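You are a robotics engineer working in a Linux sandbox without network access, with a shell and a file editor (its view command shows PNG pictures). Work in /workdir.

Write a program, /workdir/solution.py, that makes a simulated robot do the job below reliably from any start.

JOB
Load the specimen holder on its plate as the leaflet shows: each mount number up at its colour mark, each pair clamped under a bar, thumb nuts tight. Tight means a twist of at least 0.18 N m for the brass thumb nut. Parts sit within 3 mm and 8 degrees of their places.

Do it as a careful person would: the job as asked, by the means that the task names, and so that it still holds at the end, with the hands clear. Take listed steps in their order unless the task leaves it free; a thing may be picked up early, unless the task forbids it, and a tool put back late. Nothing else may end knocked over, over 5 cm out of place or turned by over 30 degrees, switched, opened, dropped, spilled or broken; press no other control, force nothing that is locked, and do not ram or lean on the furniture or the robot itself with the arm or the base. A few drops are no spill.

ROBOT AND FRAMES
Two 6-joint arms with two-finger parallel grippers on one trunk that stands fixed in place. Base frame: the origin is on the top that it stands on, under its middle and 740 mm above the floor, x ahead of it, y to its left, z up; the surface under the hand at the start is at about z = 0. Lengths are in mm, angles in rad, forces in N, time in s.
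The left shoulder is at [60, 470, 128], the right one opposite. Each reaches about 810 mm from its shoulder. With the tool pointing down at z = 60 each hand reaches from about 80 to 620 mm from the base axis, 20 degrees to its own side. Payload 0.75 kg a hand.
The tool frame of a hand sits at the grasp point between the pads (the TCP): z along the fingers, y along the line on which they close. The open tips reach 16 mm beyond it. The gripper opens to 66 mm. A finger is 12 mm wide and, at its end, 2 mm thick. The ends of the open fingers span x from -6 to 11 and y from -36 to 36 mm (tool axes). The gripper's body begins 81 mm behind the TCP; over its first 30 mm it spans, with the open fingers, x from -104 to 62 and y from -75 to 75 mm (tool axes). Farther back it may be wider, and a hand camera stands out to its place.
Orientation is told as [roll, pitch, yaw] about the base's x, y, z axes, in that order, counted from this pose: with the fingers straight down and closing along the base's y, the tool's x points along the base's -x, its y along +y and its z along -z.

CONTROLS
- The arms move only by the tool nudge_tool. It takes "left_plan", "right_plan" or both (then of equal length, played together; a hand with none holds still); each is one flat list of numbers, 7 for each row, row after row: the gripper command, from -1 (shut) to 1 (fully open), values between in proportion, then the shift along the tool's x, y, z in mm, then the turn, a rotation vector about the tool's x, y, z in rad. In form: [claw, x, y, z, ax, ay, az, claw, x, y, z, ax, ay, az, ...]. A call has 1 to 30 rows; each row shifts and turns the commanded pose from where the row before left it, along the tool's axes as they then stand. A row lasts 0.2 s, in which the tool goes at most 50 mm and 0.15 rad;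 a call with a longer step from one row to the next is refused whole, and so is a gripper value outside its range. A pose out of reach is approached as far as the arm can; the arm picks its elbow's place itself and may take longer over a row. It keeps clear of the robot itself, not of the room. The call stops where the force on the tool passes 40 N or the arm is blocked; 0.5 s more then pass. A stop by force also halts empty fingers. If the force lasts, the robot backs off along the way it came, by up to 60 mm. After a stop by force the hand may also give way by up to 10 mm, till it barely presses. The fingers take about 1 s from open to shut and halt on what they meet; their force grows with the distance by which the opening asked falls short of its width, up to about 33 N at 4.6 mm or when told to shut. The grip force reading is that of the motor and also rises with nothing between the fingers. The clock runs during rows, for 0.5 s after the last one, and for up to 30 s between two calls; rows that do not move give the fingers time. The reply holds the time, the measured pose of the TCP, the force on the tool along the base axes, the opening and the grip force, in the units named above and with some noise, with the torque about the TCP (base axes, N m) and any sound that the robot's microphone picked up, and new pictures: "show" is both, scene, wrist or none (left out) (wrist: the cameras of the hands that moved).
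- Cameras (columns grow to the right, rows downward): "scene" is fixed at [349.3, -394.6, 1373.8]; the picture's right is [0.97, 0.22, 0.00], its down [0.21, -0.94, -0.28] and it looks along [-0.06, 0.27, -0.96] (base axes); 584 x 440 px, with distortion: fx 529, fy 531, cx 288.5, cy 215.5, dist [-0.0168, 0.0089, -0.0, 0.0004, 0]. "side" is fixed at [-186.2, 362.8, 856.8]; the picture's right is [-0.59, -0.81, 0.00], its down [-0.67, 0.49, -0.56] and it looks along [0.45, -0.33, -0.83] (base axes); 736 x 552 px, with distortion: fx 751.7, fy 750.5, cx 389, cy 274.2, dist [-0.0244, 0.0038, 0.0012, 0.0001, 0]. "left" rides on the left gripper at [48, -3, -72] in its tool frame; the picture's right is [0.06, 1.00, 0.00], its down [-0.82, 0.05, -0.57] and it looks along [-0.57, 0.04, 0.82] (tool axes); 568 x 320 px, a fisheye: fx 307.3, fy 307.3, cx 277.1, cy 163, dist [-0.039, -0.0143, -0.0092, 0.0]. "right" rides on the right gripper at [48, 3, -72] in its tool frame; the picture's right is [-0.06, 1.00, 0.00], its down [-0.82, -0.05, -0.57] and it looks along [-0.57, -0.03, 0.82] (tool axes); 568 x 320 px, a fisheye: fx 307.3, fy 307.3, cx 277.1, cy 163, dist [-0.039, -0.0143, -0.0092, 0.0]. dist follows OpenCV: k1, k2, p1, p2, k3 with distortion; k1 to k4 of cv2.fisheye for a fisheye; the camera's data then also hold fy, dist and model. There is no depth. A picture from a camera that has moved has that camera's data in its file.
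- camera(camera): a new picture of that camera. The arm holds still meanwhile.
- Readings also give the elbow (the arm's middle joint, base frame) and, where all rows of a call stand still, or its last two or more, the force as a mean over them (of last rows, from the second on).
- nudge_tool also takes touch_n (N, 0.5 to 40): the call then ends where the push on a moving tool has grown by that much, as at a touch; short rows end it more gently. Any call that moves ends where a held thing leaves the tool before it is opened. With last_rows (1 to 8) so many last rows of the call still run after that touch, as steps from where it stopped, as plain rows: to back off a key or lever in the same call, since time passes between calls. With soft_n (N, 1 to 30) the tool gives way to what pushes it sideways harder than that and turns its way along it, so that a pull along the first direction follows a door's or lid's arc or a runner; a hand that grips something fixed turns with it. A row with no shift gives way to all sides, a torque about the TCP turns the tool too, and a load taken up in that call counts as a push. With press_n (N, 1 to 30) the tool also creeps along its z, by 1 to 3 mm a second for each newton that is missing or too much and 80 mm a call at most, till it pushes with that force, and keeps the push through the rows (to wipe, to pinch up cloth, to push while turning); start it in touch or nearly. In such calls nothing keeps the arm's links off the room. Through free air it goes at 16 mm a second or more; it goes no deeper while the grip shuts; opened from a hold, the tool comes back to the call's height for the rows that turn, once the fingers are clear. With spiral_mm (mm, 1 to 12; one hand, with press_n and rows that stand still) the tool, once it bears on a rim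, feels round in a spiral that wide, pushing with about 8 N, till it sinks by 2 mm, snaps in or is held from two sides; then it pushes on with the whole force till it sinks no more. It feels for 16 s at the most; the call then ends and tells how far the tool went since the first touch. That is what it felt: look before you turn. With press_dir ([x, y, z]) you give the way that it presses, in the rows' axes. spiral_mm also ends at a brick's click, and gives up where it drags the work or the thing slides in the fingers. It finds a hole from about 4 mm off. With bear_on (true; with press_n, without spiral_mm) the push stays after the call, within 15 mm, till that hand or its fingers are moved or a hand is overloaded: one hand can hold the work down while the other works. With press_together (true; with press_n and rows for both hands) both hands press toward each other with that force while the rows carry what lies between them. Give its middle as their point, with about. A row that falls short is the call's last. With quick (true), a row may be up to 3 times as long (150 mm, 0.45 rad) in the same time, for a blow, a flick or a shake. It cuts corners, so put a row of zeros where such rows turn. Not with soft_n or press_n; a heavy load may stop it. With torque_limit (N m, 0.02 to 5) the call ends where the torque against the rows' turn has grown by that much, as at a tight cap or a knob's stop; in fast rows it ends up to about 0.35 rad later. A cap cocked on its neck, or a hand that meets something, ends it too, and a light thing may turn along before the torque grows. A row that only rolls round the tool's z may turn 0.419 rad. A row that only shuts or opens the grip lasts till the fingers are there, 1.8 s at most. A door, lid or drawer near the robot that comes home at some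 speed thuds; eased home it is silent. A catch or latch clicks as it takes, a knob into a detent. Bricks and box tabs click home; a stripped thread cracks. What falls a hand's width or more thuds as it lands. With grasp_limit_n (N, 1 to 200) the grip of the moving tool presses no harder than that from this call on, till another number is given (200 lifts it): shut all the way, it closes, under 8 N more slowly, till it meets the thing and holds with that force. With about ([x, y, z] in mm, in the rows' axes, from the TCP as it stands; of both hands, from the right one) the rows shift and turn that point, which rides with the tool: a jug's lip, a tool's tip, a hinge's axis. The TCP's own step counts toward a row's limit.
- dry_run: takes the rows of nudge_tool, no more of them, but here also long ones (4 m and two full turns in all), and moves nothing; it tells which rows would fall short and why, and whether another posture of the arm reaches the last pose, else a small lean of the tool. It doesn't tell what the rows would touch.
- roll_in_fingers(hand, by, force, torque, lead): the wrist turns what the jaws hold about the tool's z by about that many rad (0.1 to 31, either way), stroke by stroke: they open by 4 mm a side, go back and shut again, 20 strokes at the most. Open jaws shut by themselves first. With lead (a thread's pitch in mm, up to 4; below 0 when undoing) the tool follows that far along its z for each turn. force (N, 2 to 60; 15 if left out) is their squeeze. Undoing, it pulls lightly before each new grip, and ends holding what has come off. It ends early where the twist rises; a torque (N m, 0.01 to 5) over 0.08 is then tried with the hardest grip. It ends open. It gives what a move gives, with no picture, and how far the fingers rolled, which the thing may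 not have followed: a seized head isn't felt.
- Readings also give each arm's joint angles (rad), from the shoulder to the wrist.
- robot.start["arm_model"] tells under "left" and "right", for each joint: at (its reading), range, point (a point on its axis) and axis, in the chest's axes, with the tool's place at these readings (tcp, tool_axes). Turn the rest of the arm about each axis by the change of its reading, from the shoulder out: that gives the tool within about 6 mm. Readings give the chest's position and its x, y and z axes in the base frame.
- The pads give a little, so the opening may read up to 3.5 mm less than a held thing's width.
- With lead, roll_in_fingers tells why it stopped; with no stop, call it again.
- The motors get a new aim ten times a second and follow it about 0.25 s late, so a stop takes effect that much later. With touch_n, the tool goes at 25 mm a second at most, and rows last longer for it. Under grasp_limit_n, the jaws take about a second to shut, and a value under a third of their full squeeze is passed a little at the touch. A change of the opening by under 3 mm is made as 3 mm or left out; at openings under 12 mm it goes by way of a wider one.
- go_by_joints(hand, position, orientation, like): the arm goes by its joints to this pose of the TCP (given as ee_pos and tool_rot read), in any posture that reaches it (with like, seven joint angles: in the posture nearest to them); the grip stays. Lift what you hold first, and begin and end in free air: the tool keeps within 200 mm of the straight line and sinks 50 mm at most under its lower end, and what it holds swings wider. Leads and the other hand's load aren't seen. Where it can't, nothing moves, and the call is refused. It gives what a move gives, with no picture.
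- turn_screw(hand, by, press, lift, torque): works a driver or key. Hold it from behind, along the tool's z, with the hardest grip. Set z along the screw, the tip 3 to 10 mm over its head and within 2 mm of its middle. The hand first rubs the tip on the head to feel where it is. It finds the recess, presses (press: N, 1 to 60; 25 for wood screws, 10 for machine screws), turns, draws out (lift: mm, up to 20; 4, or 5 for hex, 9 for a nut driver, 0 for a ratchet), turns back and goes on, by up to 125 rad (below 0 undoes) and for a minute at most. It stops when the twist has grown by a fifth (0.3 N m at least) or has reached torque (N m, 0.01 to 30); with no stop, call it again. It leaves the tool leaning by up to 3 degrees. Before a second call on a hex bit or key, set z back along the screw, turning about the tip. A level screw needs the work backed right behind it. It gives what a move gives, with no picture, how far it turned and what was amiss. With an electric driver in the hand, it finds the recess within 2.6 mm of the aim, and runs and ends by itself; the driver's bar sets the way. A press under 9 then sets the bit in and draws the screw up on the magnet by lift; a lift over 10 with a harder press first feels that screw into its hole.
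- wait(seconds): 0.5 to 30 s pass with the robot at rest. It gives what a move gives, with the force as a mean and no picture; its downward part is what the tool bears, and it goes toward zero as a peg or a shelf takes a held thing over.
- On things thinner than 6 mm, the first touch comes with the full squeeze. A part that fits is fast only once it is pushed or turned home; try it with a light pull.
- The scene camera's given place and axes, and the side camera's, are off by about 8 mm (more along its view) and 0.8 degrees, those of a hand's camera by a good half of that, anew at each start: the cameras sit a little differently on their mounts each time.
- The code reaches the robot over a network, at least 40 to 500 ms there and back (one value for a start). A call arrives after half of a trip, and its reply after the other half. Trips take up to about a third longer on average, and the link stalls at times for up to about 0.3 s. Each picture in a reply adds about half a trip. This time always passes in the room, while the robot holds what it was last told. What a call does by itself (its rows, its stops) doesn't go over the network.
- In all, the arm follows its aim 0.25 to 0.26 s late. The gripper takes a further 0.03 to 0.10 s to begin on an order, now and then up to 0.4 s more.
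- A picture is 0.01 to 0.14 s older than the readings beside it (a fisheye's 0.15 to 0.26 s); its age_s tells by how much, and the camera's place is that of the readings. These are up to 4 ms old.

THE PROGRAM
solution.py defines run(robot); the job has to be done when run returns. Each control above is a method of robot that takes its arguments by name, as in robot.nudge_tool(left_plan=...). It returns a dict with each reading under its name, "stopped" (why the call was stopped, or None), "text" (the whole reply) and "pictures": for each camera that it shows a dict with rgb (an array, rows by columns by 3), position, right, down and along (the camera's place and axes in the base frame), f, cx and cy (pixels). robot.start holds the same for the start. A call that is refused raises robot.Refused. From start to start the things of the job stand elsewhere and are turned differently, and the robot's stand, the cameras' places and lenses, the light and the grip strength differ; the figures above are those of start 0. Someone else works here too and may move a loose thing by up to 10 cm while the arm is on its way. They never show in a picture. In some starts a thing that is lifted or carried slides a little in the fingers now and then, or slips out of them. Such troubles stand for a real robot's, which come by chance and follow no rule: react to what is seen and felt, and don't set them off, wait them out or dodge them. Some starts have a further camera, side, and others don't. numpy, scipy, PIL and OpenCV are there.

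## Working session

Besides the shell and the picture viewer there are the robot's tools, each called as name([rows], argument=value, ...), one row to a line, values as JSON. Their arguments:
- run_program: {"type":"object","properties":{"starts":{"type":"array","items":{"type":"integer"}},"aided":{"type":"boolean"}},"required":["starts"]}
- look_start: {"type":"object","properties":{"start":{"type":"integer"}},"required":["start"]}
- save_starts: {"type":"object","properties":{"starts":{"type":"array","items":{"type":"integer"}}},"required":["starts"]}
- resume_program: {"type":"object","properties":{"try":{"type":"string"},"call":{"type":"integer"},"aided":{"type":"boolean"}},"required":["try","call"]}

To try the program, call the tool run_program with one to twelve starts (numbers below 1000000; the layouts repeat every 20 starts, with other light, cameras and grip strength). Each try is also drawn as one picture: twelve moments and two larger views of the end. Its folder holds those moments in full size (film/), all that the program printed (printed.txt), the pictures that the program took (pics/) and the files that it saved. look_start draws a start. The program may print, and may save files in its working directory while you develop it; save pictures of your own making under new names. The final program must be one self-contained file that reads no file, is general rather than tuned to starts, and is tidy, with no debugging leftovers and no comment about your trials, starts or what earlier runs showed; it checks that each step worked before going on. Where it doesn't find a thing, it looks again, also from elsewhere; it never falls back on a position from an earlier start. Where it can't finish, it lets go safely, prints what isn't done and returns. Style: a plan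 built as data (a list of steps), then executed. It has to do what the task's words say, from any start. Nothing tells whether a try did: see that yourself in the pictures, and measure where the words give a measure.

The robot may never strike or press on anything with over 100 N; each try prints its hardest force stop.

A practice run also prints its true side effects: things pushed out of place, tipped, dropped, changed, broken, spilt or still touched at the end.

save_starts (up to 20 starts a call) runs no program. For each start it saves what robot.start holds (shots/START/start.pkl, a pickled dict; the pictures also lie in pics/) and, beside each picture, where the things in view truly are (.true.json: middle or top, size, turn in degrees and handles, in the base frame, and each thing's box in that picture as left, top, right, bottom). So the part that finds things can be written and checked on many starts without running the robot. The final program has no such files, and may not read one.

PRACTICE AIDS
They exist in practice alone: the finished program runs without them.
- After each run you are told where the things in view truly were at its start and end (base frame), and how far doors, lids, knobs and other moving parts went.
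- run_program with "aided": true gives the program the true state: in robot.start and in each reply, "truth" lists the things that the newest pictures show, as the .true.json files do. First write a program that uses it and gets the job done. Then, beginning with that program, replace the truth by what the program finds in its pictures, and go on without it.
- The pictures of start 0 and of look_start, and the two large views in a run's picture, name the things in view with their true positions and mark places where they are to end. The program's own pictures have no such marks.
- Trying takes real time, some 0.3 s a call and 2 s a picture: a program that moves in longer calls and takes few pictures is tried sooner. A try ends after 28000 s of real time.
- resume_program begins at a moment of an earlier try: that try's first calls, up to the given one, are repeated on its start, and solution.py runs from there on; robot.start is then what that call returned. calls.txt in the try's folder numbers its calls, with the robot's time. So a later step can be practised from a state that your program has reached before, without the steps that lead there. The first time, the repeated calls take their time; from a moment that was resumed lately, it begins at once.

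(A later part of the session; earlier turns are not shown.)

View /workdir/v/m.png

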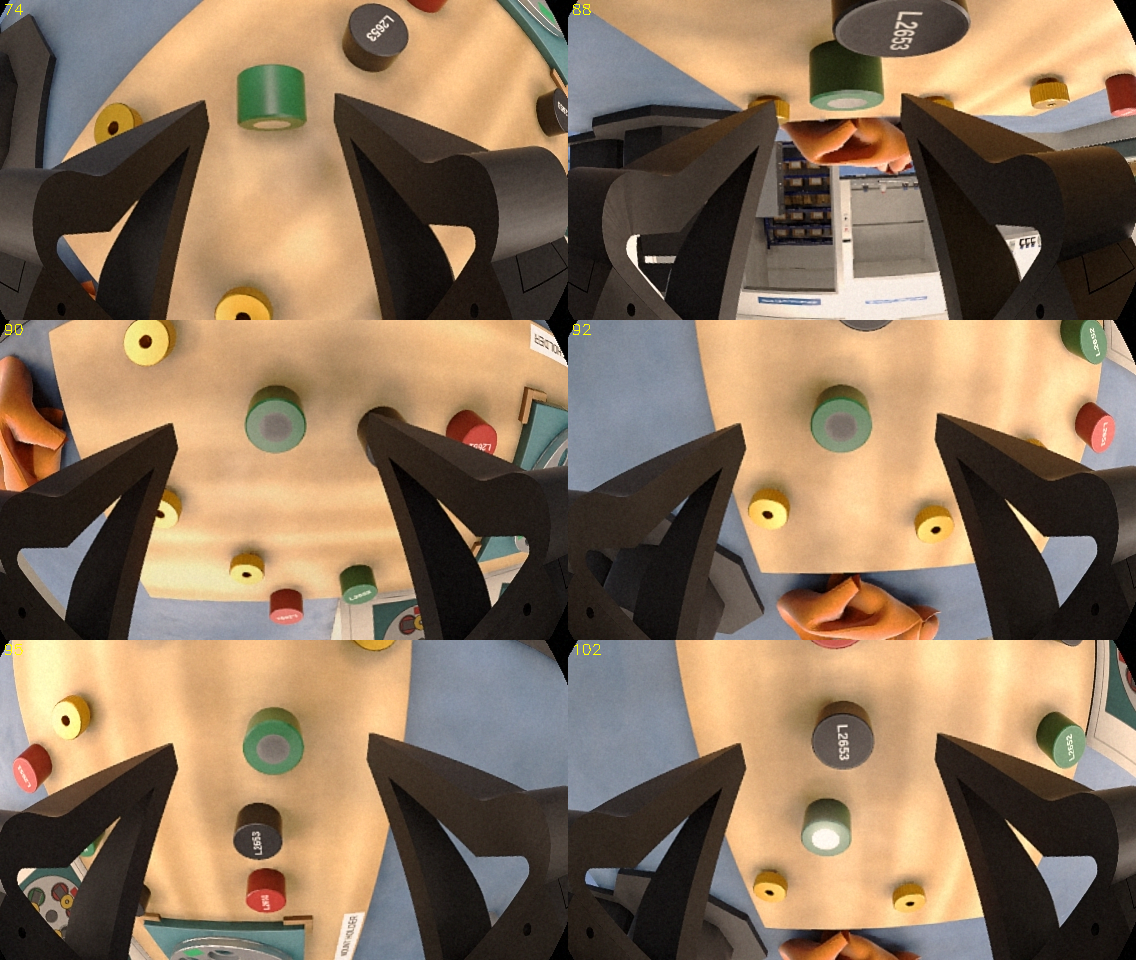

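```bash
cd /workdir && ls && wc -l src/*.py && cat build.sh && cat devhead.py && cat exp/now.py
```

```text
A.pkl
VS.pkl
__pycache__
ba.pkl
bak
brass.pkl
build.sh
dev.py
devhead.py
ds.py
dv.py
ed.py
exp
exp_cal.py
final.py
index.pkl
kin.py
lg.sh
mont.py
ortho.py
pics
pics.py
plot.py
r1.py
r2.py
rec.py
resume.txt
runs
shift.py
shots
sol.py
solution.py
solution_prev.py
src
start0
t1.py
t10.py
t2.py
t3.py
t4.py
t5.py
t6.py
t7.py
t8.py
t9.py
u1.py
u10.py
u11.py
u12.py
u13.py
u14.py
u15.py
u16.py
u17.py
u2.py
u3.py
u4.py
u5.py
u6.py
u7.py
u8.py
u9.py
v
vis0.py
  327 src/a_geom.py
  176 src/b_view.py
  333 src/c_arm.py
  258 src/d_parts.py
  252 src/e_station.py
  519 src/f_job.py
 1865 total
#!/bin/bash
# sol.py: development build with logging; final.py: clean build
cd /workdir; cat src/[a-z]_*.py devhead.py > sol.py; cat src/[a-z]_*.py | grep -v '#dev$' > final.py
python -m py_compile sol.py final.py
case "$1" in dev) cp sol.py solution.py;; final) cp final.py solution.py;; esac


# ================================================================ development harness
import os, sys, pickle, time, traceback, copy
sys.path.insert(0, '/workdir')
from rec import Recorder
np.set_printoptions(precision=2, suppress=True, linewidth=250, legacy='1.25')
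DEV = {}
def log(*a):
    if 'f' in DEV: print('[%d %.0f]' % (DEV['R'].n, next((l[2]['clock'] for l in DEV['R'].log[::-1] if l[2].get('clock')), 0)), *a, file=DEV['f'], flush=True)
    elif DEV.get('echo'): print(*a)
def truth(part):
    R = DEV.get('R'); T = R and R.truth
    if not T: return ''
    y0 = {1: 65, 16: 65, 13: 15}.get(int(os.getcwd().split('start')[-1].split('_')[0]) % 20, -35)
    key = {'mount': part.colour + ' bolt', 'bar': 'clamp bar'}.get(part.kind, part.kind)
    c = [(np.array(t['centre']) - (320, y0, 0), t['yaw'], t['tilt']) for t in T if key in t['name']]
    return ('true', *min(c, key=lambda t: np.linalg.norm(t[0][:2] - part.p[:2]))) if c else 'no truth'
def true_gap(part, tool):
    t = truth(part)
    return ('true-hold', (t[1] - part.p) @ tool[:3, :3], t[3]) if isinstance(t, tuple) else ''
def freeze(x):
    if isinstance(x, Thing): return ('THING', x.kind, x.colour, x.T.copy(), x.score, {k: v for k, v in x.__dict__.items() if k not in ('kind', 'colour', 'T', 'score', 'shape')})
    if isinstance(x, list): return [freeze(t) for t in x]
    return copy.copy(x)
def thaw(x):
    if isinstance(x, tuple) and x and isinstance(x[0], str) and x[0] == 'THING':
        t = Thing(x[1], SHAPES[x[1]], x[3], x[2], x[4]); t.__dict__.update(x[5]); return t
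    if isinstance(x, list): return [thaw(t) for t in x]
    return x
def snapshot(job):
    done = {k: job.placed.index(v) for k, v in job.done.items()}
    arms = {s: {k: freeze(v) for k, v in a.__dict__.items() if k not in ('robot', 'links', 'reply')} for s, a in job.arms.items()}
    return dict(arms=arms, job={k: freeze(v) for k, v in job.__dict__.items() if k not in ('robot', 'arms', 'done')}, done=done)
def restore(job, snap):
    for s, d in snap['arms'].items(): job.arms[s].__dict__.update({k: thaw(v) for k, v in d.items()})
    job.__dict__.update({k: thaw(v) for k, v in snap['job'].items()})
    job.done = {k: job.placed[i] for k, i in snap.get('done', {}).items()}
def mark(job):
    if 'f' in DEV: DEV.setdefault('snaps', {})[DEV['R'].n] = snapshot(job); log('MARK')
real_look = Station.look
def dev_look(self, arm, *a, **k):
    before = snapshot(self) if 'f' in DEV else None
    view = real_look(self, arm, *a, **k)
    if 'f' in DEV:
        copy = lambda ts: [(t.kind, t.colour, t.T.copy(), t.score) for t in ts if t]
        DEV.setdefault('looks', {})[DEV['R'].n] = dict(side=arm.side, T=view.T, tool=arm.tool, q=arm.q, opening=arm.opening, wood=view.wood,
            loose=copy(self.loose), placed=copy(self.placed), held=copy([self.held]), sighted=arm.sightings[-1][1] if arm.sightings else None, before=before, after=snapshot(self))
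    return view
Station.look = dev_look
real_send = Arm.send
def dev_send(self, steps):
    job, rng = DEV.get('job'), DEV.get('rng')
    if rng and job.held and self.grip == 0 and len(steps) >= 12 and np.abs(np.array(steps)[:, :3]).sum() > 80 and rng.random() < DEV['p'].get(job.held.kind, 0) and DEV.get('last_drop') != len(job.done):
        DEV['last_drop'] = len(job.done)
        k = int(min(rng.integers(5, max(6, len(steps) - 2)), 27))
        plan = [float(v) for i, step in enumerate(steps[:k + 2]) for v in (-1 if i < k else 2 * (HANDLING[job.held.kind].width + 7) / OPEN - 1, *step)]
        self.robot.nudge_tool(**{self.side + '_plan': plan})
        self.read(self.robot.nudge_tool(**{self.side + '_plan': [-1, 0, 0, 0, 0, 0, 0] * 2}))
        self.aim = self.q.copy(); log('DROP', job.held.kind, (self.tool @ job.hold)[:3, 3])
        raise Trouble('injected drop')
    real_send(self, steps)
Arm.send = dev_send
def run(robot):
    DEV['R'] = R = Recorder(robot); DEV['f'] = open('out.txt', 'w')
    try:
        if robot.start.get('clock', 1) > 0:
            old, n = open('/workdir/resume.txt').read().split()
            R.start = pickle.load(open(f'/workdir/runs/{old}/log.pkl', 'rb'))[0][2]; R.log[0] = ('start', {}, R.start); R.n = int(n)
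            job = Job(R); restore(job, pickle.load(open(f'/workdir/runs/{old}/snaps.pkl', 'rb'))[int(n)]); Job.get_bearings = lambda s: None
        else:
            job = Job(R)
        DEV['job'] = job; number = int(os.getcwd().split('start')[-1].split('_')[0])
        if 1000 <= number < 3000:
            DEV['rng'] = np.random.default_rng(number); PLAN[:] = [s for s in PLAN if s.action == 'put']
            DEV['p'] = dict(disc=.6, mount=.4, bar=.7, nut=.7)
        if os.path.exists('/workdir/exp/now.py'): exec(open('/workdir/exp/now.py').read(), globals()); experiment(job)
        else: job.run()
    except Exception:
        log(traceback.format_exc()); print(traceback.format_exc()[-400:])
    finally:
        R.save(); pickle.dump(DEV.get('looks'), open('looks.pkl', 'wb')); pickle.dump(DEV.get('snaps'), open('snaps.pkl', 'wb')); log('END cpu', round(time.process_time()))
def experiment(job):
    # turns mounts and a nut over, looks at them, forgets them and does the job
    import dataclasses
    def looks(part, arm):
        for yaw in (0, -90, 90):
            if job.visit(arm, gaze(part.p, 70, yaw * DEG)):
                job.look(arm); log('SEEN', [(t.kind, t.p, round(tilt_of(t.T) / DEG), round(t.score, 2)) for t in job.in_view if np.linalg.norm(t.p - part.p) < 40], truth(part))
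    usual = SHAPES['nut'], HANDLING['nut']; FLIP = pose(R=rot(X * np.pi))
    for sort in (('mount', 'green'), ('mount', 'black'), ('nut', 'brass')):
        part = min(job.find(sort), key=lambda t: abs(t.p[0]))
        if sort[0] == 'nut':
            solids = [Solid(s.centre * (1, 1, -1), s.half, s.round, s.holes) for s in usual[0].solids]
            SHAPES['nut'] = Shape(solids, moved(FLIP, usual[0].edges), solids); HANDLING['nut'] = dataclasses.replace(usual[1], grip=-2)
            for t in job.known(sort): t.shape = SHAPES['nut']; t.T = t.T @ FLIP
        else: part.T = part.T @ FLIP
        for leg in range(5):
            if tilt_of(part.T) < 9 * DEG: break
            t0 = time.process_time(); _, arm, grasp, spot = job.choose([part], job.host().T @ PLAN[1].seat)
            log('choose', arm.side, part.p, round(tilt_of(part.T) / DEG), 'lean', round(180 - tilt_of(grasp) / DEG), spot[:3, 3], round(time.process_time() - t0))
            if job.pick(arm, part, grasp): job.set_down(arm, spot)
            part = min(job.find(sort), key=lambda t: np.linalg.norm(t.p - part.p))
        looks(part, arm)
    SHAPES['nut'], HANDLING['nut'] = usual
    job.loose = [t for t in job.loose if t.kind != 'nut']
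    mark(job)
```

```bash
cd /workdir && cat src/a_geom.py src/b_view.py
```

```text
import itertools
from collections import Counter
from contextlib import suppress
from dataclasses import dataclass, field
from functools import cache, cached_property

import cv2
import numpy as np

cv2.setNumThreads(1)


# ---------------------------------------------------------------- poses

X, Y, Z = np.eye(3)
DEG = np.pi / 180


def unit(v):
    return v / (np.linalg.norm(v, axis=-1, keepdims=True) + 1e-12)


def rot(w):
    """Rotation matrix of a rotation vector."""
    return cv2.Rodrigues(np.asarray(w, float))[0]


def rotvec(R):
    """Rotation vector of a rotation matrix."""
    w = np.array([R[2, 1] - R[1, 2], R[0, 2] - R[2, 0], R[1, 0] - R[0, 1]]) / 2
    sin, cos = np.linalg.norm(w), (np.trace(R) - 1) / 2
    if sin < 1e-4 and cos < 0:
        return cv2.Rodrigues(np.ascontiguousarray(R))[0].ravel()
    return w * (np.arctan2(sin, cos) / sin if sin > 1e-12 else 1.0)


def pose(p=(0, 0, 0), R=np.eye(3)):
    T = np.eye(4)
    T[:3, :3], T[:3, 3] = R, p
    return T


def from_axes(p, axes):
    """Pose from three axes that are given with few digits."""
    u, _, vt = np.linalg.svd(np.array(axes, float).T)
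    return pose(p, u @ vt)


def inv(T):
    return pose(-T[:3, :3].T @ T[:3, 3], T[:3, :3].T)


def apply(T, P):
    return np.asarray(P, float) @ T[:3, :3].T + T[:3, 3]


def shifted(T, d):
    return pose(T[:3, 3] + d, T[:3, :3])


def nudged(T, x):
    """T shifted by x[:3] and turned about its own origin by x[3:], in the outer axes."""
    return pose(T[:3, 3] + x[:3], rot(x[3:]) @ T[:3, :3])


def gap(A, B):
    """The x for which nudged(B, x) is A."""
    return np.r_[A[:3, 3] - B[:3, 3], rotvec(A[:3, :3] @ B[:3, :3].T)]


def flat(p, yaw=0.0):
    return pose(p, rot(Z * yaw))


def yaw_of(T):
    return np.arctan2(T[1, 0], T[0, 0])


def tilt_of(T):
    return np.arccos(np.clip(T[2, 2], -1, 1))


def wrap(a, period=2 * np.pi):
    return (a + period / 2) % period - period / 2


def polar(r, a, z=0.0):
    return np.array([r * np.cos(a), r * np.sin(a), z])


DOWN = np.diag([-1.0, 1.0, -1.0])


def hand_pose(p, yaw=0.0, lean=0.0):
    """Tool pose with the fingers down, leaning by `lean` about the line on which they close."""
    return pose(p, rot(Z * yaw) @ rot(Y * lean) @ DOWN)


def spread(shift, turn, axes=np.eye(3)):
    """Information matrix of a pose from its standard deviations (mm, degrees) along given axes."""
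    L = np.zeros((6, 6))
    L[:3, :3] = axes @ np.diag(1 / np.square(np.ones(3) * shift)) @ axes.T
    L[3:, 3:] = axes @ np.diag(1 / np.square(np.ones(3) * turn * DEG)) @ axes.T
    return L


# ---------------------------------------------------------------- shapes

@dataclass
class Solid:
    """An upright box or cylinder in its part's frame, with round holes (x, y, radius)."""
    centre: np.ndarray
    half: np.ndarray
    round: bool
    holes: tuple = ()

    def distance(self, P):
        d = np.abs(P - self.centre)
        if self.round:
            d = np.c_[np.hypot(d[:, 0], d[:, 1]) - self.half[0], d[:, 2] - self.half[2]]
        else:
            d = d - self.half
        outer = np.linalg.norm(np.maximum(d, 0), axis=1) + np.minimum(d.max(1), 0)
        return np.max([outer] + [r - np.hypot(P[:, 0] - x, P[:, 1] - y) for x, y, r in self.holes], axis=0)

    def points(self):
        """A grid of points that fills it."""
        P = np.array(list(itertools.product(*(np.linspace(-h, h, int(h / 3.5) + 2) for h in self.half))))
        if self.round:
            P[:, :2] *= np.minimum(1, self.half[0] / (np.hypot(P[:, :1], P[:, 1:2]) + 1e-9))
        return (P + self.centre)[self.distance(P + self.centre) < 0.01]

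    def hides(self, P, eye, margin):
        """Which of the points the solid, grown by margin, hides from the eye."""
        o, d, half = P - self.centre, eye - P + 1e-9, self.half + margin
        a, b = (-half - o) / d, (half - o) / d
        t0, t1 = np.maximum(np.minimum(a, b).max(1), 0), np.minimum(np.maximum(a, b).min(1), 1)
        if self.round:
            dd, od = (d[:, :2] ** 2).sum(1), (o[:, :2] * d[:, :2]).sum(1)
            root = np.sqrt(np.maximum(od ** 2 - dd * ((o[:, :2] ** 2).sum(1) - half[0] ** 2), 0))
            t0, t1 = np.maximum(t0, (-od - root) / dd), np.minimum(t1, (-od + root) / dd)
        hidden = t1 > t0
        for x, y, r in self.holes:
            ends = [np.hypot(*(P[:, :2] + t[:, None] * d[:, :2] - (x, y)).T) for t in (t0, t1)]
            hidden &= np.maximum(*ends) > r - margin
        return hidden


def cylinder(r, z0, z1, at=(0, 0), holes=()):
    return Solid(np.array([at[0], at[1], (z0 + z1) / 2]), np.array([r, r, (z1 - z0) / 2]), True, holes)


def box(hx, hy, z0, z1, at=(0, 0), holes=()):
    return Solid(np.array([at[0], at[1], (z0 + z1) / 2]), np.array([hx, hy, (z1 - z0) / 2]), False, holes)


def ring(r, z, at=(0, 0), n=32):
    """Edge samples are rows of a point and its tangent."""
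    a = (np.arange(n) + 0.5) * 2 * np.pi / n
    return np.c_[at[0] + r * np.cos(a), at[1] + r * np.sin(a), z + 0 * a, -np.sin(a), np.cos(a), 0 * a]


def line(a, b, step):
    a, b = np.array(a, float), np.array(b, float)
    n = max(2, round(np.linalg.norm(b - a) / step))
    t = (np.arange(n)[:, None] + 1) / (n + 1)
    return np.c_[a + t * (b - a), np.tile(unit(b - a), (n, 1))]


CORNERS = np.array([(-1, -1), (1, -1), (1, 1), (-1, 1)])


def frame(hx, hy, z, step, at=(0, 0)):
    c = np.c_[CORNERS * (hx, hy) + at, np.full(4, z)]
    return np.vstack([line(c[i - 1], c[i], step) for i in range(4)])


def moved(T, edges):
    return np.c_[apply(T, edges[:, :3]), edges[:, 3:] @ T[:3, :3].T]


@dataclass
class Shape:
    solids: list
    edges: np.ndarray = field(default_factory=lambda: np.zeros((0, 6)))
    outlined: list = field(default_factory=list)

    @cached_property
    def points(self):
        return np.vstack([s.points() for s in self.solids])

    @cached_property
    def radius(self):
        return max(np.linalg.norm(s.centre) + np.hypot(s.half[0], s.half[2] if s.round else np.hypot(*s.half[1:]))
                   for s in self.solids)

    def edges_from(self, eye):
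        """The edges that the eye sees, with the outlines of the round sides."""
        E = [self.edges]
        for s in self.outlined:
            dx, dy = (eye - s.centre)[:2]
            if np.hypot(dx, dy) > 1.5 * s.half[0]:
                for side in (-1, 1):
                    p = s.centre + polar(s.half[0], np.arctan2(dy, dx) + side * np.arccos(s.half[0] / np.hypot(dx, dy)))
                    E.append(line(p - Z * s.half[2], p + Z * s.half[2], 3))
        E = np.vstack(E)
        return E[~self.hides(E[:, :3], eye, -0.3)]

    def hides(self, P, eye, margin):
        return np.any([s.hides(P, eye, margin) for s in self.solids], axis=0)

    def distance(self, P):
        return np.min([s.distance(P) for s in self.solids], axis=0)


# The work's frame has its origin on the bench under the middle of the loading plate, x away from the robot.
BOARD_TOP, RACK_TOP, PLATE_TOP, PIN_TOP = 12.0, 20.0, 24.0, 40.0
BOARD_MIDDLE, BOARD_HALF, PLATE_HALF = (-10.0, 0.0), (130.0, 400.0), 80.0
PINS = [polar(58, a * DEG) for a in (0, 120)]

# Heights on the disc count from its underside.
DISC_RADIUS, LEDGE, DISC_TOP, KNOB_TOP, STUD_TOP = 69.0, 3.0, 12.0, 34.0, 42.0
MARKS = {'red': 180 * DEG, 'green': 300 * DEG, 'black': 60 * DEG}
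POCKETS = {c: [polar(45, a + s * 30 * DEG) for s in (-1, 1)] for c, a in MARKS.items()}
STUDS = {c: polar(39, a) for c, a in MARKS.items()}


def board_shape():
    pins = [cylinder(4, PLATE_TOP, PIN_TOP - 3, p) for p in PINS]
    solids = [box(*BOARD_HALF, 0, BOARD_TOP, BOARD_MIDDLE), box(PLATE_HALF, PLATE_HALF, BOARD_TOP, PLATE_TOP)]
    rim = frame(*np.subtract(BOARD_HALF, 0.4), BOARD_TOP, 7, BOARD_MIDDLE)
    by_leaflet = (rim[:, 0] > 0) & (np.abs(rim[:, 1]) < 220)  # too like the leaflet's own edge
    edges = [rim[~by_leaflet], frame(PLATE_HALF - 0.45, PLATE_HALF - 0.45, PLATE_TOP, 4)]
    return Shape(solids + pins, np.vstack(edges), pins)


def racks_shape():
    """The low wooden blocks on the board: the disc's rails, the bars' racks and the plate's brackets."""
    rails = [box(60, 4, BOARD_TOP, RACK_TOP, (0, y)) for y in (167, 223)]
    racks = [box(14, 4, BOARD_TOP, RACK_TOP, (x, y)) for x in (-55, 0, 55) for y in (315, 355)]
    return Shape(rails + racks + [box(13.5, 13.5, BOARD_TOP, RACK_TOP - 2, 73.5 * c) for c in CORNERS])


def disc_shape():
    pockets = [p for pair in POCKETS.values() for p in pair]
    bores = tuple((p[0], p[1], 5.0) for p in PINS)
    body = [cylinder(DISC_RADIUS, 0, DISC_TOP, holes=bores + tuple((p[0], p[1], 16.0) for p in pockets)),
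            cylinder(DISC_RADIUS, 0, LEDGE, holes=bores)]
    knob = cylinder(12, DISC_TOP, KNOB_TOP)
    studs = [cylinder(3, DISC_TOP, STUD_TOP - 1, p) for p in STUDS.values()]
    edges = [ring(DISC_RADIUS + 0.2, DISC_TOP, n=120), ring(12, KNOB_TOP)]
    edges += [ring(16.7, DISC_TOP, p, 20) for p in pockets] + [ring(12, LEDGE, p, 20) for p in pockets]
    edges += [ring(5.2, DISC_TOP, p, 8) for p in PINS]
    edges += [moved(flat(polar(60, a), a), frame(6, 11, DISC_TOP, 2.5)) for a in MARKS.values()]
    return Shape(body + [knob] + studs, np.vstack(edges), [knob] + studs)


def mount_shape():
    body = cylinder(15, -11, 11)
    return Shape([body], np.vstack([ring(14.75, 11), ring(14.9, -11)]), [body])


def nut_shape():
    bore = ((0, 0, 3.5),)
    head, collar = cylinder(12.9, -3.5, 7.5, holes=bore), cylinder(7.7, -7.5, -3.5, holes=bore)
    rings = [ring(12.65, 7.35), ring(12.8, -3.5), ring(3.55, 7.5, n=16), ring(7.7, -7.5, n=16), ring(3.5, -7.5, n=12)]
    return Shape([head, collar], np.vstack(rings), [head, collar])


def bar_shape():
    posts = [line((*c, -5), (*c, 5), 3) for c in CORNERS * (33, 8)]
    faces = [e for z in (-5, 5) for e in (frame(33, 7.8, z, 3), ring(4.55, z, n=14))]
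    return Shape([box(33, 8, -5, 5, holes=((0, 0, 4.5),))], np.vstack(faces + posts))


@dataclass(eq=False)
class Thing:
    kind: str
    shape: Shape
    T: np.ndarray
    colour: str = ''
    score: float = 0.0  # how well it fitted when it was last seen
    doubted: bool = False

    @property
    def sort(self):
        return self.kind, self.colour

    @property
    def p(self):
        return self.T[:3, 3]

    @property
    def points(self):
        return apply(self.T, self.shape.points)

    def at(self, T):
        return Thing(self.kind, self.shape, T, self.colour)

    def take_over(self, found):
        """Moves to where it was found; of the turns about its axis that look alike, to the one nearest its own."""
        turns = range(0, 360, {'disc': 360, 'bar': 180}.get(self.kind, 3))
        T = min((found.T @ flat((0, 0, 0), a * DEG) for a in turns), key=lambda T: np.abs(T - self.T).sum())
        self.doubted &= bool(np.all(np.abs(gap(T, self.T)) < np.repeat([3, 8 * DEG], 3)))
        self.T, self.score = T, found.score

    def distance(self, P):
        return self.shape.distance(apply(inv(self.T), P))

    def top_under(self, P):
        """The height of an upright thing's top under or over each point; 0 beside it."""
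        Q, top = apply(inv(self.T), P), np.zeros(len(P))
        for s in self.shape.solids:
            Q[:, 2] = s.centre[2]
            top = np.maximum(top, (s.distance(Q) <= 0) * (self.p[2] + s.centre[2] + s.half[2]))
        return top

    def hides(self, P, eye, margin):
        back = inv(self.T)
        return self.shape.hides(apply(back, P), apply(back, eye), margin)

    def edges_from(self, eye):
        return moved(self.T, self.shape.edges_from(apply(inv(self.T), eye)))


SHAPES = {'disc': disc_shape(), 'mount': mount_shape(), 'nut': nut_shape(), 'bar': bar_shape()}
BOARD, RACKS = Thing('board', board_shape(), np.eye(4)), Thing('racks', racks_shape(), np.eye(4))


# ---------------------------------------------------------------- pictures

class View:
    """A picture, its lens and the pose T of its camera."""

    def __init__(self, picture, T):
        self.rgb, self.T = picture['rgb'], T
        self.f = np.array([picture['f'], picture.get('fy', picture['f'])])
        self.c = np.array([picture['cx'], picture['cy']])
        self.k = np.array(picture.get('dist', np.zeros(5)))
        self.fisheye = picture.get('model') == 'fisheye'
        self.light = cv2.GaussianBlur((self.rgb.astype(np.float32) / 255) ** 2.2, (0, 0), 0.7)
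        self.clear = np.zeros(self.rgb.shape[:2], np.uint8)
        self.clear[4:-4, 4:-4] = 1
        if self.fisheye:
            self.clear &= cv2.circle(np.zeros_like(self.clear), self.c.astype(int), int(self.f[0]), 1, -1)

    @property
    def eye(self):
        return self.T[:3, 3]

    def pixels(self, P):
        x, y, z = np.moveaxis((P - self.eye) @ self.T[:3, :3], -1, 0)
        k = self.k
        if self.fisheye:
            r = np.hypot(x, y) + 1e-9
            t = np.minimum(np.arctan2(r, z), 1.25)
            s = t * np.polyval([k[3], k[2], k[1], k[0], 1], t * t) / r
            u = x * s, y * s
        else:
            x, y = (np.clip(a / np.maximum(z, 1), -1.5, 1.5) for a in (x, y))
            r2 = x * x + y * y
            s = np.polyval([k[4], k[1], k[0], 1], r2)
            u = (x * s + 2 * k[2] * x * y + k[3] * (r2 + 2 * x * x),
                 y * s + 2 * k[3] * x * y + k[2] * (r2 + 2 * y * y))
        return np.stack(u, -1) * self.f + self.c

    def ray(self, pixel):
        u = (np.asarray(pixel, float) - self.c) / self.f
        r = t = np.linalg.norm(u) + 1e-9
        for _ in range(8):
            t = min(1.25, r / np.polyval(np.r_[self.k[3::-1] if self.fisheye else self.k[1::-1], 1], t * t))
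        return self.T[:3, :3] @ unit(np.r_[u / r * (np.tan(t) if self.fisheye else t), 1])

    def onto(self, pixel, z):
        d = self.ray(pixel)
        return self.eye + d * (z - self.eye[2]) / min(d[2], -0.05)

    def cover(self, outline):
        """Marks what lies behind a polygon in space as hidden."""
        P = np.vstack([np.linspace(a, b, 20) for a, b in zip(outline, np.roll(outline, -1, 0))])
        polygon = [np.round(self.pixels(P)).astype(np.int32)]
        cv2.fillPoly(self.clear, polygon, 0)
        cv2.polylines(self.clear, polygon, True, 0, 5)

    def shows(self, P):
        u = np.clip(np.round(self.pixels(P)).astype(int), 0, np.array(self.clear.shape[::-1]) - 1)
        return self.clear[u[..., 1], u[..., 0]] > 0

    def sample(self, pixels):
        return cv2.remap(self.light, pixels.astype(np.float32), None, cv2.INTER_LINEAR,
                         borderMode=cv2.BORDER_REPLICATE)

    def across(self, E):
        """Pixels of edge samples and the directions across them."""
        u = self.pixels(E[:, :3])
        t = unit(self.pixels(E[:, :3] + 0.05 * E[:, 3:]) - u)
        return u, np.c_[-t[:, 1], t[:, 0]]

    def offsets(self, E, reach):
        """For each edge sample: pixels across it per mm, how far off the picture's edge is, and if there is one."""
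        u, n = self.across(E)
        s = np.arange(-reach - 1, reach + 1.01, 0.5)
        profile = self.sample(u[:, None] + s[:, None] * n[:, None])
        gain = 116 * (profile.mean(1, keepdims=True) + 0.01) ** -0.545
        slope = np.linalg.norm((profile[:, 2:] - profile[:, :-2]) * gain, axis=2)
        before, here, after, s = slope[:, :-2], slope[:, 1:-1], slope[:, 2:], s[2:-2]
        merit = here * (here >= np.maximum(before, after)) * np.exp(-0.5 * (s / (0.8 * reach)) ** 2)
        best = np.arange(len(E)), merit.argmax(1)
        bend = before[best] - 2 * here[best] + after[best] - 1e-9
        d = s[best[1]] + 0.5 * np.clip(0.5 * (before[best] - after[best]) / bend, -1, 1)
        g = np.stack([((self.pixels(E[:, :3] + 0.05 * e) - u) * n).sum(1) / 0.05 for e in np.eye(3)], 1)
        return g, d, (merit[best] > 0) & (here[best] > 5)

    @cached_property
    def edge_maps(self):
        """How much each pixel looks like an edge, for eight directions, with a blank border."""
        image = 16 * np.sqrt(cv2.GaussianBlur(self.rgb.astype(np.float32), (0, 0), 0.7) + 10)
        gx, gy = cv2.Sobel(image, cv2.CV_32F, 1, 0) / 8, cv2.Sobel(image, cv2.CV_32F, 0, 1) / 8
        xx, xy, yy = (gx * gx).sum(2), (gx * gy).sum(2), (gy * gy).sum(2)
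        turns = [(float(np.cos(k * np.pi / 8)), float(np.sin(k * np.pi / 8))) for k in range(8)]
        slopes = [np.sqrt(np.maximum(xx * c * c + 2 * xy * c * s + yy * s * s, 0)) for c, s in turns]
        maps = []
        for k in range(8):
            m = cv2.dilate(np.clip((slopes[k] - 1.5 * slopes[k - 4]) / 12, 0, 1), np.ones((3, 3)))
            maps.append(np.pad((cv2.GaussianBlur(m, (0, 0), 1.5) - 0.2) * self.clear, BORDER))
        return np.array(maps)

    def slide(self, E, span):
        """The best shift of the edges in the picture, up to span pixels, after its score."""
        u, n = self.across(E)
        k = np.round(np.arctan2(n[:, 1], n[:, 0]) / (np.pi / 8)).astype(int) % 8
        windows = np.lib.stride_tricks.sliding_window_view(self.edge_maps, (2 * span + 1,) * 2, axis=(1, 2))
        u = np.round(u).astype(int) + BORDER - span
        inside = np.all((u >= 0) & (u < windows.shape[2:0:-1]), axis=1)
        scores = windows[k[inside], u[inside, 1], u[inside, 0]].sum(0)
        row, column = np.unravel_index(scores.argmax(), scores.shape)
        return scores[row, column], np.array([column, row]) - span


BORDER = 90


@dataclass
class Match:
    """How well a model's edges lie on the picture's."""
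    hits: int = 0
    share: float = 0.0  # of the samples in view
    quality: float = 0.0  # the same, but near misses count in part and the worst direction counts extra
    information: np.ndarray = None


def fit(view, E, mover, expected, trust, reaches, faint=False):
    """Adjusts the pose of mover (the view itself, or what the edges E belong to) till E lies on the picture's edges.

    Samples that are marked as faint take little from the quality when they are not found.
    """
    if len(E) < 8:
        return Match()
    start = mover.T
    for reach in reaches:
        now = E if mover is view else moved(mover.T @ inv(start), E)
        g, d, found = view.offsets(now, reach)
        J = np.c_[g, np.cross(now[:, :3] - mover.T[:3, 3], g)] * (-1 if mover is view else 1)
        x = np.zeros(6)
        for _ in range(4):
            w = found / (1 + ((d - J @ x) / (0.25 * reach)) ** 2)
            H = J.T @ (J * w[:, None])
            x = np.linalg.solve(H + trust, J.T @ (w * d) + trust @ gap(expected, mover.T))
        mover.T = nudged(mover.T, x)
    misses = np.abs(d - J @ x) / np.maximum(1, 0.6 * np.linalg.norm(g, axis=1))
    hits, close = found & (misses < 1), found / (1 + misses ** 4)
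    weight = np.where(faint, 0.35, np.ones(len(E)))
    facing = (view.across(now)[1] @ np.array([polar(1, a)[:2] for a in np.arange(8) * np.pi / 8]).T) ** 8
    worst = np.min((weight * close @ facing + 1) / (weight @ facing + 2))
    return Match(int(hits.sum()), hits.mean(), 0.7 * np.average(close, weights=weight) + 0.3 * worst, H)


def edges_in(view, things, others=(), shown=True):
    """The edges of things that neither they nor the others hide from the view."""
    parts = []
    for thing in things:
        E = thing.edges_from(view.eye)
        E = E[view.shows(E[:, :3])] if shown else E
        for other in {*things, *others} - {thing}:
            E = E[~other.hides(E[:, :3], view.eye, -0.3)]
        parts.append(E)
    return np.vstack(parts)


def search_camera(view, things, steps, span):
    """Takes the best of the given changes of the camera's pose, each with the best change of its aim."""
    start, E, tried = view.T, edges_in(view, things, shown=False), []
    for step in steps:
        view.T = step(start)
        score, (du, dv) = view.slide(E, span)
        tried.append((score, view.T @ pose(R=rot([dv / view.f[1], -du / view.f[0], 0]))))
    view.T = max(tried, key=lambda t: t[0])[1]


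def locate_camera(view, things, others, trust, reaches=(6, 5, 4)):
    expected = view.T
    fit(view, edges_in(view, things, others), view, expected, trust, reaches)
    return fit(view, edges_in(view, things, others), view, expected, trust, (3, 2, 2))
```

```bash
cd /workdir && cat src/b_view.py | head -5 && wc src/*.py && cat src/c_arm.py
```

```text
# ---------------------------------------------------------------- pictures

class View:
  327  1659 11777 src/a_geom.py
  176  1167  8342 src/b_view.py
  333  1975 15776 src/c_arm.py
  258  1782 13317 src/d_parts.py
  252  1656 13340 src/e_station.py
  519  3467 26841 src/f_job.py
 1865 11706 89393 total


# ---------------------------------------------------------------- arms

class Trouble(Exception):
    """Something did not go as meant."""


class NoWay(Trouble):
    """A move was not begun, for want of reach or room."""


OPEN, TIP = 66.0, 15.0
GRAIN = np.repeat([0.1, 0.01 * DEG], 3)  # the smallest steps that a row holds


def on_finger(side, opening, points):
    """Tool coordinates of points whose y counts outward from a finger's pad."""
    return (np.array(points, float) + Y * opening / 2) * (1, side, 1)


def finger_edges(opening):
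    ends = [(8.35, 2, 15), (13.6, 14.2, -12), (8.35, 0.1, 15), (-1.7, 0, 15), (-1.7, 0, 15), (-15.9, 3.95, -25)]
    pairs = np.vstack([on_finger(side, opening, ends) for side in (-1, 1)]).reshape(-1, 2, 3)
    return np.vstack([line(a, b, 1.5) for a, b in pairs])


def finger_outline(side, opening):
    """What a finger and its knuckle hide from the hand's camera."""
    return on_finger(side, opening, [(8.35, 0, 15), (8.35, 2, 15), (14.5, 16.2, -16.5), (25, 9, -41), (25, 90, -41),
                                     (-30, 90, -75), (-34, 6, -75), (-1.7, 0, 15)])


@cache
def hand_points(opening):
    """Points on the outside of the fingers, the knuckles, the camera and the gripper's body."""
    finger = [(x, y, TIP + 1 - s) for s in (0, 4, 8, 12, 17, 23, 30, 40)
              for x in np.linspace(-3 - 0.36 * s, 9 + 0.2 * s, 3) for y in (0, 2.5 + 0.45 * s)]
    knuckle = list(itertools.product((-20, 2, 25), (10, 26, 42), (-32, -55)))
    camera = list(itertools.product((30, 70), (-22, 22), (-60,)))
    body = list(itertools.product(np.linspace(-104, 62, 7), np.linspace(-75, 75, 5), (-81, -130)))
    return np.vstack([on_finger(side, opening, finger + knuckle) for side in (-1, 1)] + [camera, body])


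def given_pose(picture):
    return from_axes(picture['position'], [picture['right'], picture['down'], picture['along']])


def lever(point, pivot):
    """How a pose at point changes when it is shifted and turned about the pivot."""
    J = np.eye(6)
    J[:3, 3:] = np.cross(np.eye(3), point - pivot).T
    return J


class Linkage:
    """An arm's six joints in the base frame."""

    def __init__(self, start, side):
        model = start['arm_model'][side]
        live = [i for i, axis in enumerate(model['axis']) if np.any(axis)]
        chest = np.array(start[side + '_ee_pos']) - model['tcp']
        self.at, self.range = np.array(model['at'])[live], np.array(model['range'])[live]
        self.points, self.axes = np.array(model['point'])[live] + chest, unit(np.array(model['axis'])[live])
        self.tool = from_axes(chest + model['tcp'], model['tool_axes'])
        self.roll_sense = np.sign(self.axes[5] @ self.tool[:3, 2])
        self.length = np.linalg.norm(np.diff(self.points[[1, 2, 4]], axis=0), axis=1).sum()

    def forward(self, q):
        """The tool's pose, its Jacobian and the joints' places."""
        T, points, axes = np.eye(4), [], []
        for point, axis, turn in zip(self.points, self.axes, q - self.at):
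            points.append(apply(T, point))
            axes.append(T[:3, :3] @ axis)
            R = rot(axis * turn)
            T = T @ pose(point - R @ point, R)
        T, points = T @ self.tool, np.array(points)
        return T, np.c_[np.cross(axes, T[:3, 3] - points), axes].T, points

    def inverse(self, T, q):
        """The joint angles for a tool pose, found from q on, or None."""
        weight = np.array([1, 1, 1, 200, 200, 200])
        for _ in range(30):
            here, J, _ = self.forward(q)
            miss, J = gap(T, here) * weight, J * weight[:, None]
            if np.abs(miss).max() < 0.01:
                return q
            step = np.linalg.solve(J.T @ J + np.eye(6), J.T @ miss)
            q = q + step * min(1, 0.5 / (np.abs(step).max() + 1e-9))
        return None


class Arm:
    """An arm that is moved by true poses in the work's frame and learns its own errors from its camera."""

    def __init__(self, robot, side):
        self.robot, self.side, self.links = robot, side, Linkage(robot.start, side)
        self.q = self.links.at.copy()
        self.aim = self.q.copy()
        self.opening, self.reply = robot.start[side + '_finger_gap'], robot.start
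        self.grip = OPEN
        self.offsets, self.base = np.zeros(6), np.eye(4)
        self.mount = self.given_mount = inv(self.links.tool) @ given_pose(robot.start['pictures'][side])
        self.rough_base, self.sightings, self.finger_sightings = self.base, [], []

    # -- where things are

    def tool_at(self, q):
        return self.base @ self.links.forward(q + self.offsets)[0]

    @property
    def tool(self):
        return self.tool_at(self.q)

    def span(self, T):
        """The line from the shoulder to the wrist, with the tool at T."""
        return apply(T @ inv(self.links.tool), self.links.points[4]) - apply(self.base, self.links.points[1])

    def stretch(self, T):
        """The share of the arm's length that a tool pose takes."""
        return np.linalg.norm(self.span(T)) / self.links.length

    def drawn_in(self, T):
        """The tool pose, moved level toward the shoulder as far as the arm needs."""
        span = self.span(T)
        most = np.sqrt(max((0.992 * self.links.length) ** 2 - span[2] ** 2, 0))
        return shifted(T, -unit(span * (1, 1, 0)) * max(0, np.linalg.norm(span[:2]) - most))

    def climb(self, T, height):
        """Poses from T up to a height: straight up, and at last toward the shoulder if the wrist needs that."""
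        rise = max(0, height - T[2, 3])
        inward = -unit(self.span(T) * (1, 1, 0))
        poses = [shifted(T, Z * min(rise, 60))] + [shifted(T, Z * rise + inward * way) for way in range(0, 201, 20)]
        reached = (i for i in range(1, len(poses)) if self.reaches(poses[i]))
        top = next(reached, 1)
        return poses[:1] * bool(top > 1 and self.reaches(poses[0])) + [poses[top]]

    def reaches(self, T, near=None):
        return self.joints_for(self.drawn_in(T), 1, near) is not None

    def joints_for(self, T, stretch=0.98, near=None):
        """Joint readings that put the tool at T with room to spare, or None."""
        links = self.links
        q = links.inverse(inv(self.base) @ T, links.at if near is None else near) if self.stretch(T) < stretch else None
        if q is None:
            return None
        q = wrap(q - self.offsets)
        within = np.all((q > links.range[:, 0] + 0.06) & (q < links.range[:, 1] - 0.06))
        return q if within and abs(q[3]) < 1.7 and q[4] > 0.4 else None  # a straight wrist would whirl round

    # -- calibration

    def picture(self):
        """A new view from the hand's camera, placed by the joints' readings."""
        picture = self.robot.camera(camera=self.side)['pictures'][self.side]
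        self.q = self.links.inverse(given_pose(picture) @ inv(self.given_mount), self.q)
        view = View(picture, self.tool @ self.mount)
        for side in (-1, 1):
            view.cover(apply(self.tool, finger_outline(side, self.opening)))
        return view

    def sight_fingers(self):
        """Finds how the camera sits on the hand from the edges of the empty fingers."""
        view = View(self.robot.camera(camera=self.side)['pictures'][self.side], self.mount)
        E = finger_edges(self.opening)
        if not self.finger_sightings:
            tried = []
            for z in range(-24, 25, 4):
                view.T = shifted(self.given_mount, Z * z)
                score, shift = view.slide(E, 45)
                tips = Z * TIP
                moved_tips = view.eye + view.ray(view.pixels(tips) + shift) * np.linalg.norm(tips - view.eye)
                tried.append((score, shifted(view.T, tips - moved_tips)))
            view.T = max(tried, key=lambda t: t[0])[1]
        match = fit(view, E, view, self.given_mount, spread(6, 0.5), (8, 6, 4, 3, 2, 2))
        if match.share > 0.5:
            self.finger_sightings.append((view.T, softened(match.information, 0.25, 0.3)))
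            self.calibrate()
        return match.share > 0.5

    def learn(self, view, match):
        self.sightings.append((self.q, view.T, softened(match.information, 0.4, 0.1)))
        self.calibrate()
        view.T = self.tool @ self.mount

    def calibrate(self):
        """Fits the joints' offsets, the base's place and the camera's mount to all that the camera has seen."""
        blocks = np.split(np.eye(18), 3)
        for _ in range(3):
            terms = [(blocks[0], -self.offsets, np.diag(1 / np.square(np.array([2, 1.5, 1.5, 3, 3, 3]) * DEG))),
                     (blocks[1], gap(self.rough_base, self.base), spread(np.array([20, 20, 5]), np.array([0.5, 0.5, 2]))),
                     (blocks[2], gap(self.given_mount, self.mount), spread(6, 0.5))]
            terms += [(blocks[2], gap(T, self.mount), L) for T, L in self.finger_sightings]
            for q, T, L in self.sightings:
                tool, J, _ = self.links.forward(q + self.offsets)
                tool = self.base @ tool
                camera = tool @ self.mount
                J = np.c_[lever(camera[:3, 3], tool[:3, 3]) @ np.kron(np.eye(2), self.base[:3, :3]) @ J,
                          lever(camera[:3, 3], self.base[:3, 3]), np.kron(np.eye(2), tool[:3, :3])]
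                terms.append((J, gap(T, camera), L))
            x, weights = np.zeros(18), np.ones(len(terms))
            for _ in range(3):
                x = np.linalg.solve(sum(w * J.T @ L @ J for w, (J, r, L) in zip(weights, terms)),
                                    sum(w * J.T @ L @ r for w, (J, r, L) in zip(weights, terms)))
                weights[3:] = [1 / (1 + (r - J @ x) @ L @ (r - J @ x) / 30) for J, r, L in terms[3:]]
            self.offsets = self.offsets + x[:6]
            self.base, self.mount = nudged(self.base, x[6:12]), nudged(self.mount, x[12:])

    # -- moving

    def read(self, reply):
        self.reply, self.opening = reply, reply[self.side + '_finger_gap']
        roll, pitch, yaw = reply[self.side + '_tool_rot']
        T = pose(reply[self.side + '_ee_pos'], rot(Z * yaw) @ rot(Y * pitch) @ rot(X * roll) @ DOWN)
        angles = np.delete(reply[self.side + '_joint angles'], 2)
        q = self.links.inverse(T, angles)
        self.q = angles if q is None else q

    def send(self, steps):
        """Plays steps: shifts and turns in the tool's axes."""
        for i in range(0, len(steps), 30):
            plan = [float(v) for step in steps[i:i + 30] for v in (2 * self.grip / OPEN - 1, *step)]
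            reply = self.robot.nudge_tool(**{self.side + '_plan': plan})
            self.read(reply)
            if reply['stopped'] or 'out of reach' in reply['text']:
                self.aim = self.q.copy()
                raise Trouble(f'the {self.side} arm was stopped ({reply["stopped"] or "out of reach"})')

    def path(self, goals, pace, start=None):
        """Joint readings, one set a row, along straight lines from the start (or from here) through the goals."""
        poses = [self.tool if start is None else start, *goals]
        marks = [self.q if T is poses[0] and start is None else self.joints_for(self.drawn_in(T), 1) for T in poses]
        if any(q is None for q in marks):
            raise NoWay(f'the {self.side} arm does not reach')
        joints = []
        for q, end, begin, goal in zip(marks, marks[1:], poses, goals):
            way = gap(goal, begin)
            turn = max(np.linalg.norm(way[3:]), abs(end[5] - q[5]) - abs(end[0] - q[0]))
            n = int(1.5 * max(np.linalg.norm(way[:3]) / pace, turn / 0.11)) + 1
            for t in np.arange(1, n + 1) / n:
                t = t * t * (3 - 2 * t)
                between = q + t * (end - q)
                T = self.drawn_in(pose(begin[:3, 3] + t * way[:3], self.tool_at(between)[:3, :3]))
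                straight = self.links.inverse(inv(self.base) @ T, between + self.offsets)
                joints.append(between if straight is None else straight - self.offsets)
        return joints

    def play(self, q):
        """How far friction lets each joint rest from its aim; the shoulder's grows with the reach."""
        points = self.links.forward(q)[2]
        return np.array([2.4, 0.03 * np.linalg.norm((points[4] - points[1])[:2]), 6.5, 2.5, 3, 3]) * 1e-3

    def steer(self, aims):
        """Sends the joints' aims through these values, a row each."""
        aimed, steps = self.links.forward(self.aim)[0], []
        for aim in aims:
            goal = self.links.forward(aim)[0]
            way = gap(goal, aimed)
            for left in range(int(max(np.linalg.norm(way[:3]) / 49, np.linalg.norm(way[3:]) / 0.148)) + 1, 0, -1):
                step = gap(inv(aimed) @ goal, np.eye(4)) / left
                steps.append(np.round(step / GRAIN) * GRAIN)
                aimed = aimed @ nudged(np.eye(4), steps[-1])
        self.aim = aims[-1]
        self.send(steps)

    def drive(self, joints, trust):
        """Sends the joints through these readings, and leads each of them by its play.

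        In free air, where the joints come to rest shows where they are aimed; trust weighs that.
        """
        here, lead, aims = self.q, np.zeros(6), []
        for q in joints:
            play = self.play(q)
            here, lead = q, np.clip(lead + 5 * (q - here), -play, play)
            aims.append(here + lead)
        self.steer(aims + aims[-1:])
        self.aim = self.aim + trust * (self.q - here)

    def move(self, *goals, pace=35.0, trust=None):
        far = np.linalg.norm(goals[-1][:3, 3] - self.tool[:3, 3])
        self.drive(self.path(goals, pace), min(0.5 + far / 200, 1) if trust is None else trust)

    def settle(self, goal, within):
        """Corrects the tool's pose a few times, till it is that near the goal."""
        for _ in range(4):
            miss = gap(goal, self.tool)
            if np.linalg.norm(miss[:3] * (1, 1, 0.6)) < within and np.linalg.norm(miss[3:]) < 1.2 * DEG:
                break
            self.move(goal)

    def wiggle(self, radius):
        """Lets the wrist take the tool round in a spiral of that radius, and back to its middle."""
        turns = [polar(radius / 210 * min(1, k / 6), k * np.pi / 4)[:2] for k in range(1, 16)]
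        self.steer([self.aim + np.r_[0, 0, 0, turn, 0] for turn in turns] + [self.aim] * 2)

    @property
    def wrist(self):
        """How far the hand is rolled about its own z."""
        return self.links.roll_sense * self.q[5]

    @property
    def twist(self):
        """The torque that works against a roll to the right."""
        return -self.links.forward(self.q)[0][:3, 2] @ self.reply[self.side + '_torque']

    def roll(self, to, pace=0.41):
        """Rolls the hand about its own z."""
        turn = to - self.links.roll_sense * self.aim[5]
        n = int(abs(turn) / pace) + 1
        self.aim = self.aim + np.r_[np.zeros(5), self.links.roll_sense * turn]
        self.send([np.r_[np.zeros(5), turn / n]] * n)

        self.grip = opening
        self.send([np.zeros(6)] * 2)

    def retreat(self):
        """Draws the hand back along its fingers, as far as it will go."""
        poses = (self.tool @ pose(-way * Z) for way in (32, 24, 16, 8))
        self.move(next((T for T in poses if self.reaches(T)), self.tool), pace=8)

    def back_off(self, opening):
        """Sets the grip and retreats, whatever stops either of the two."""
        with suppress(Trouble):
            self.set_grip(opening)
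        with suppress(Trouble):
            self.retreat()


def softened(information, shift, turn):
    """The information that is left when a pose is also uncertain by that much (mm, degrees)."""
    floor = spread(shift, turn)
    return floor - floor @ np.linalg.solve(information + floor, floor)
```

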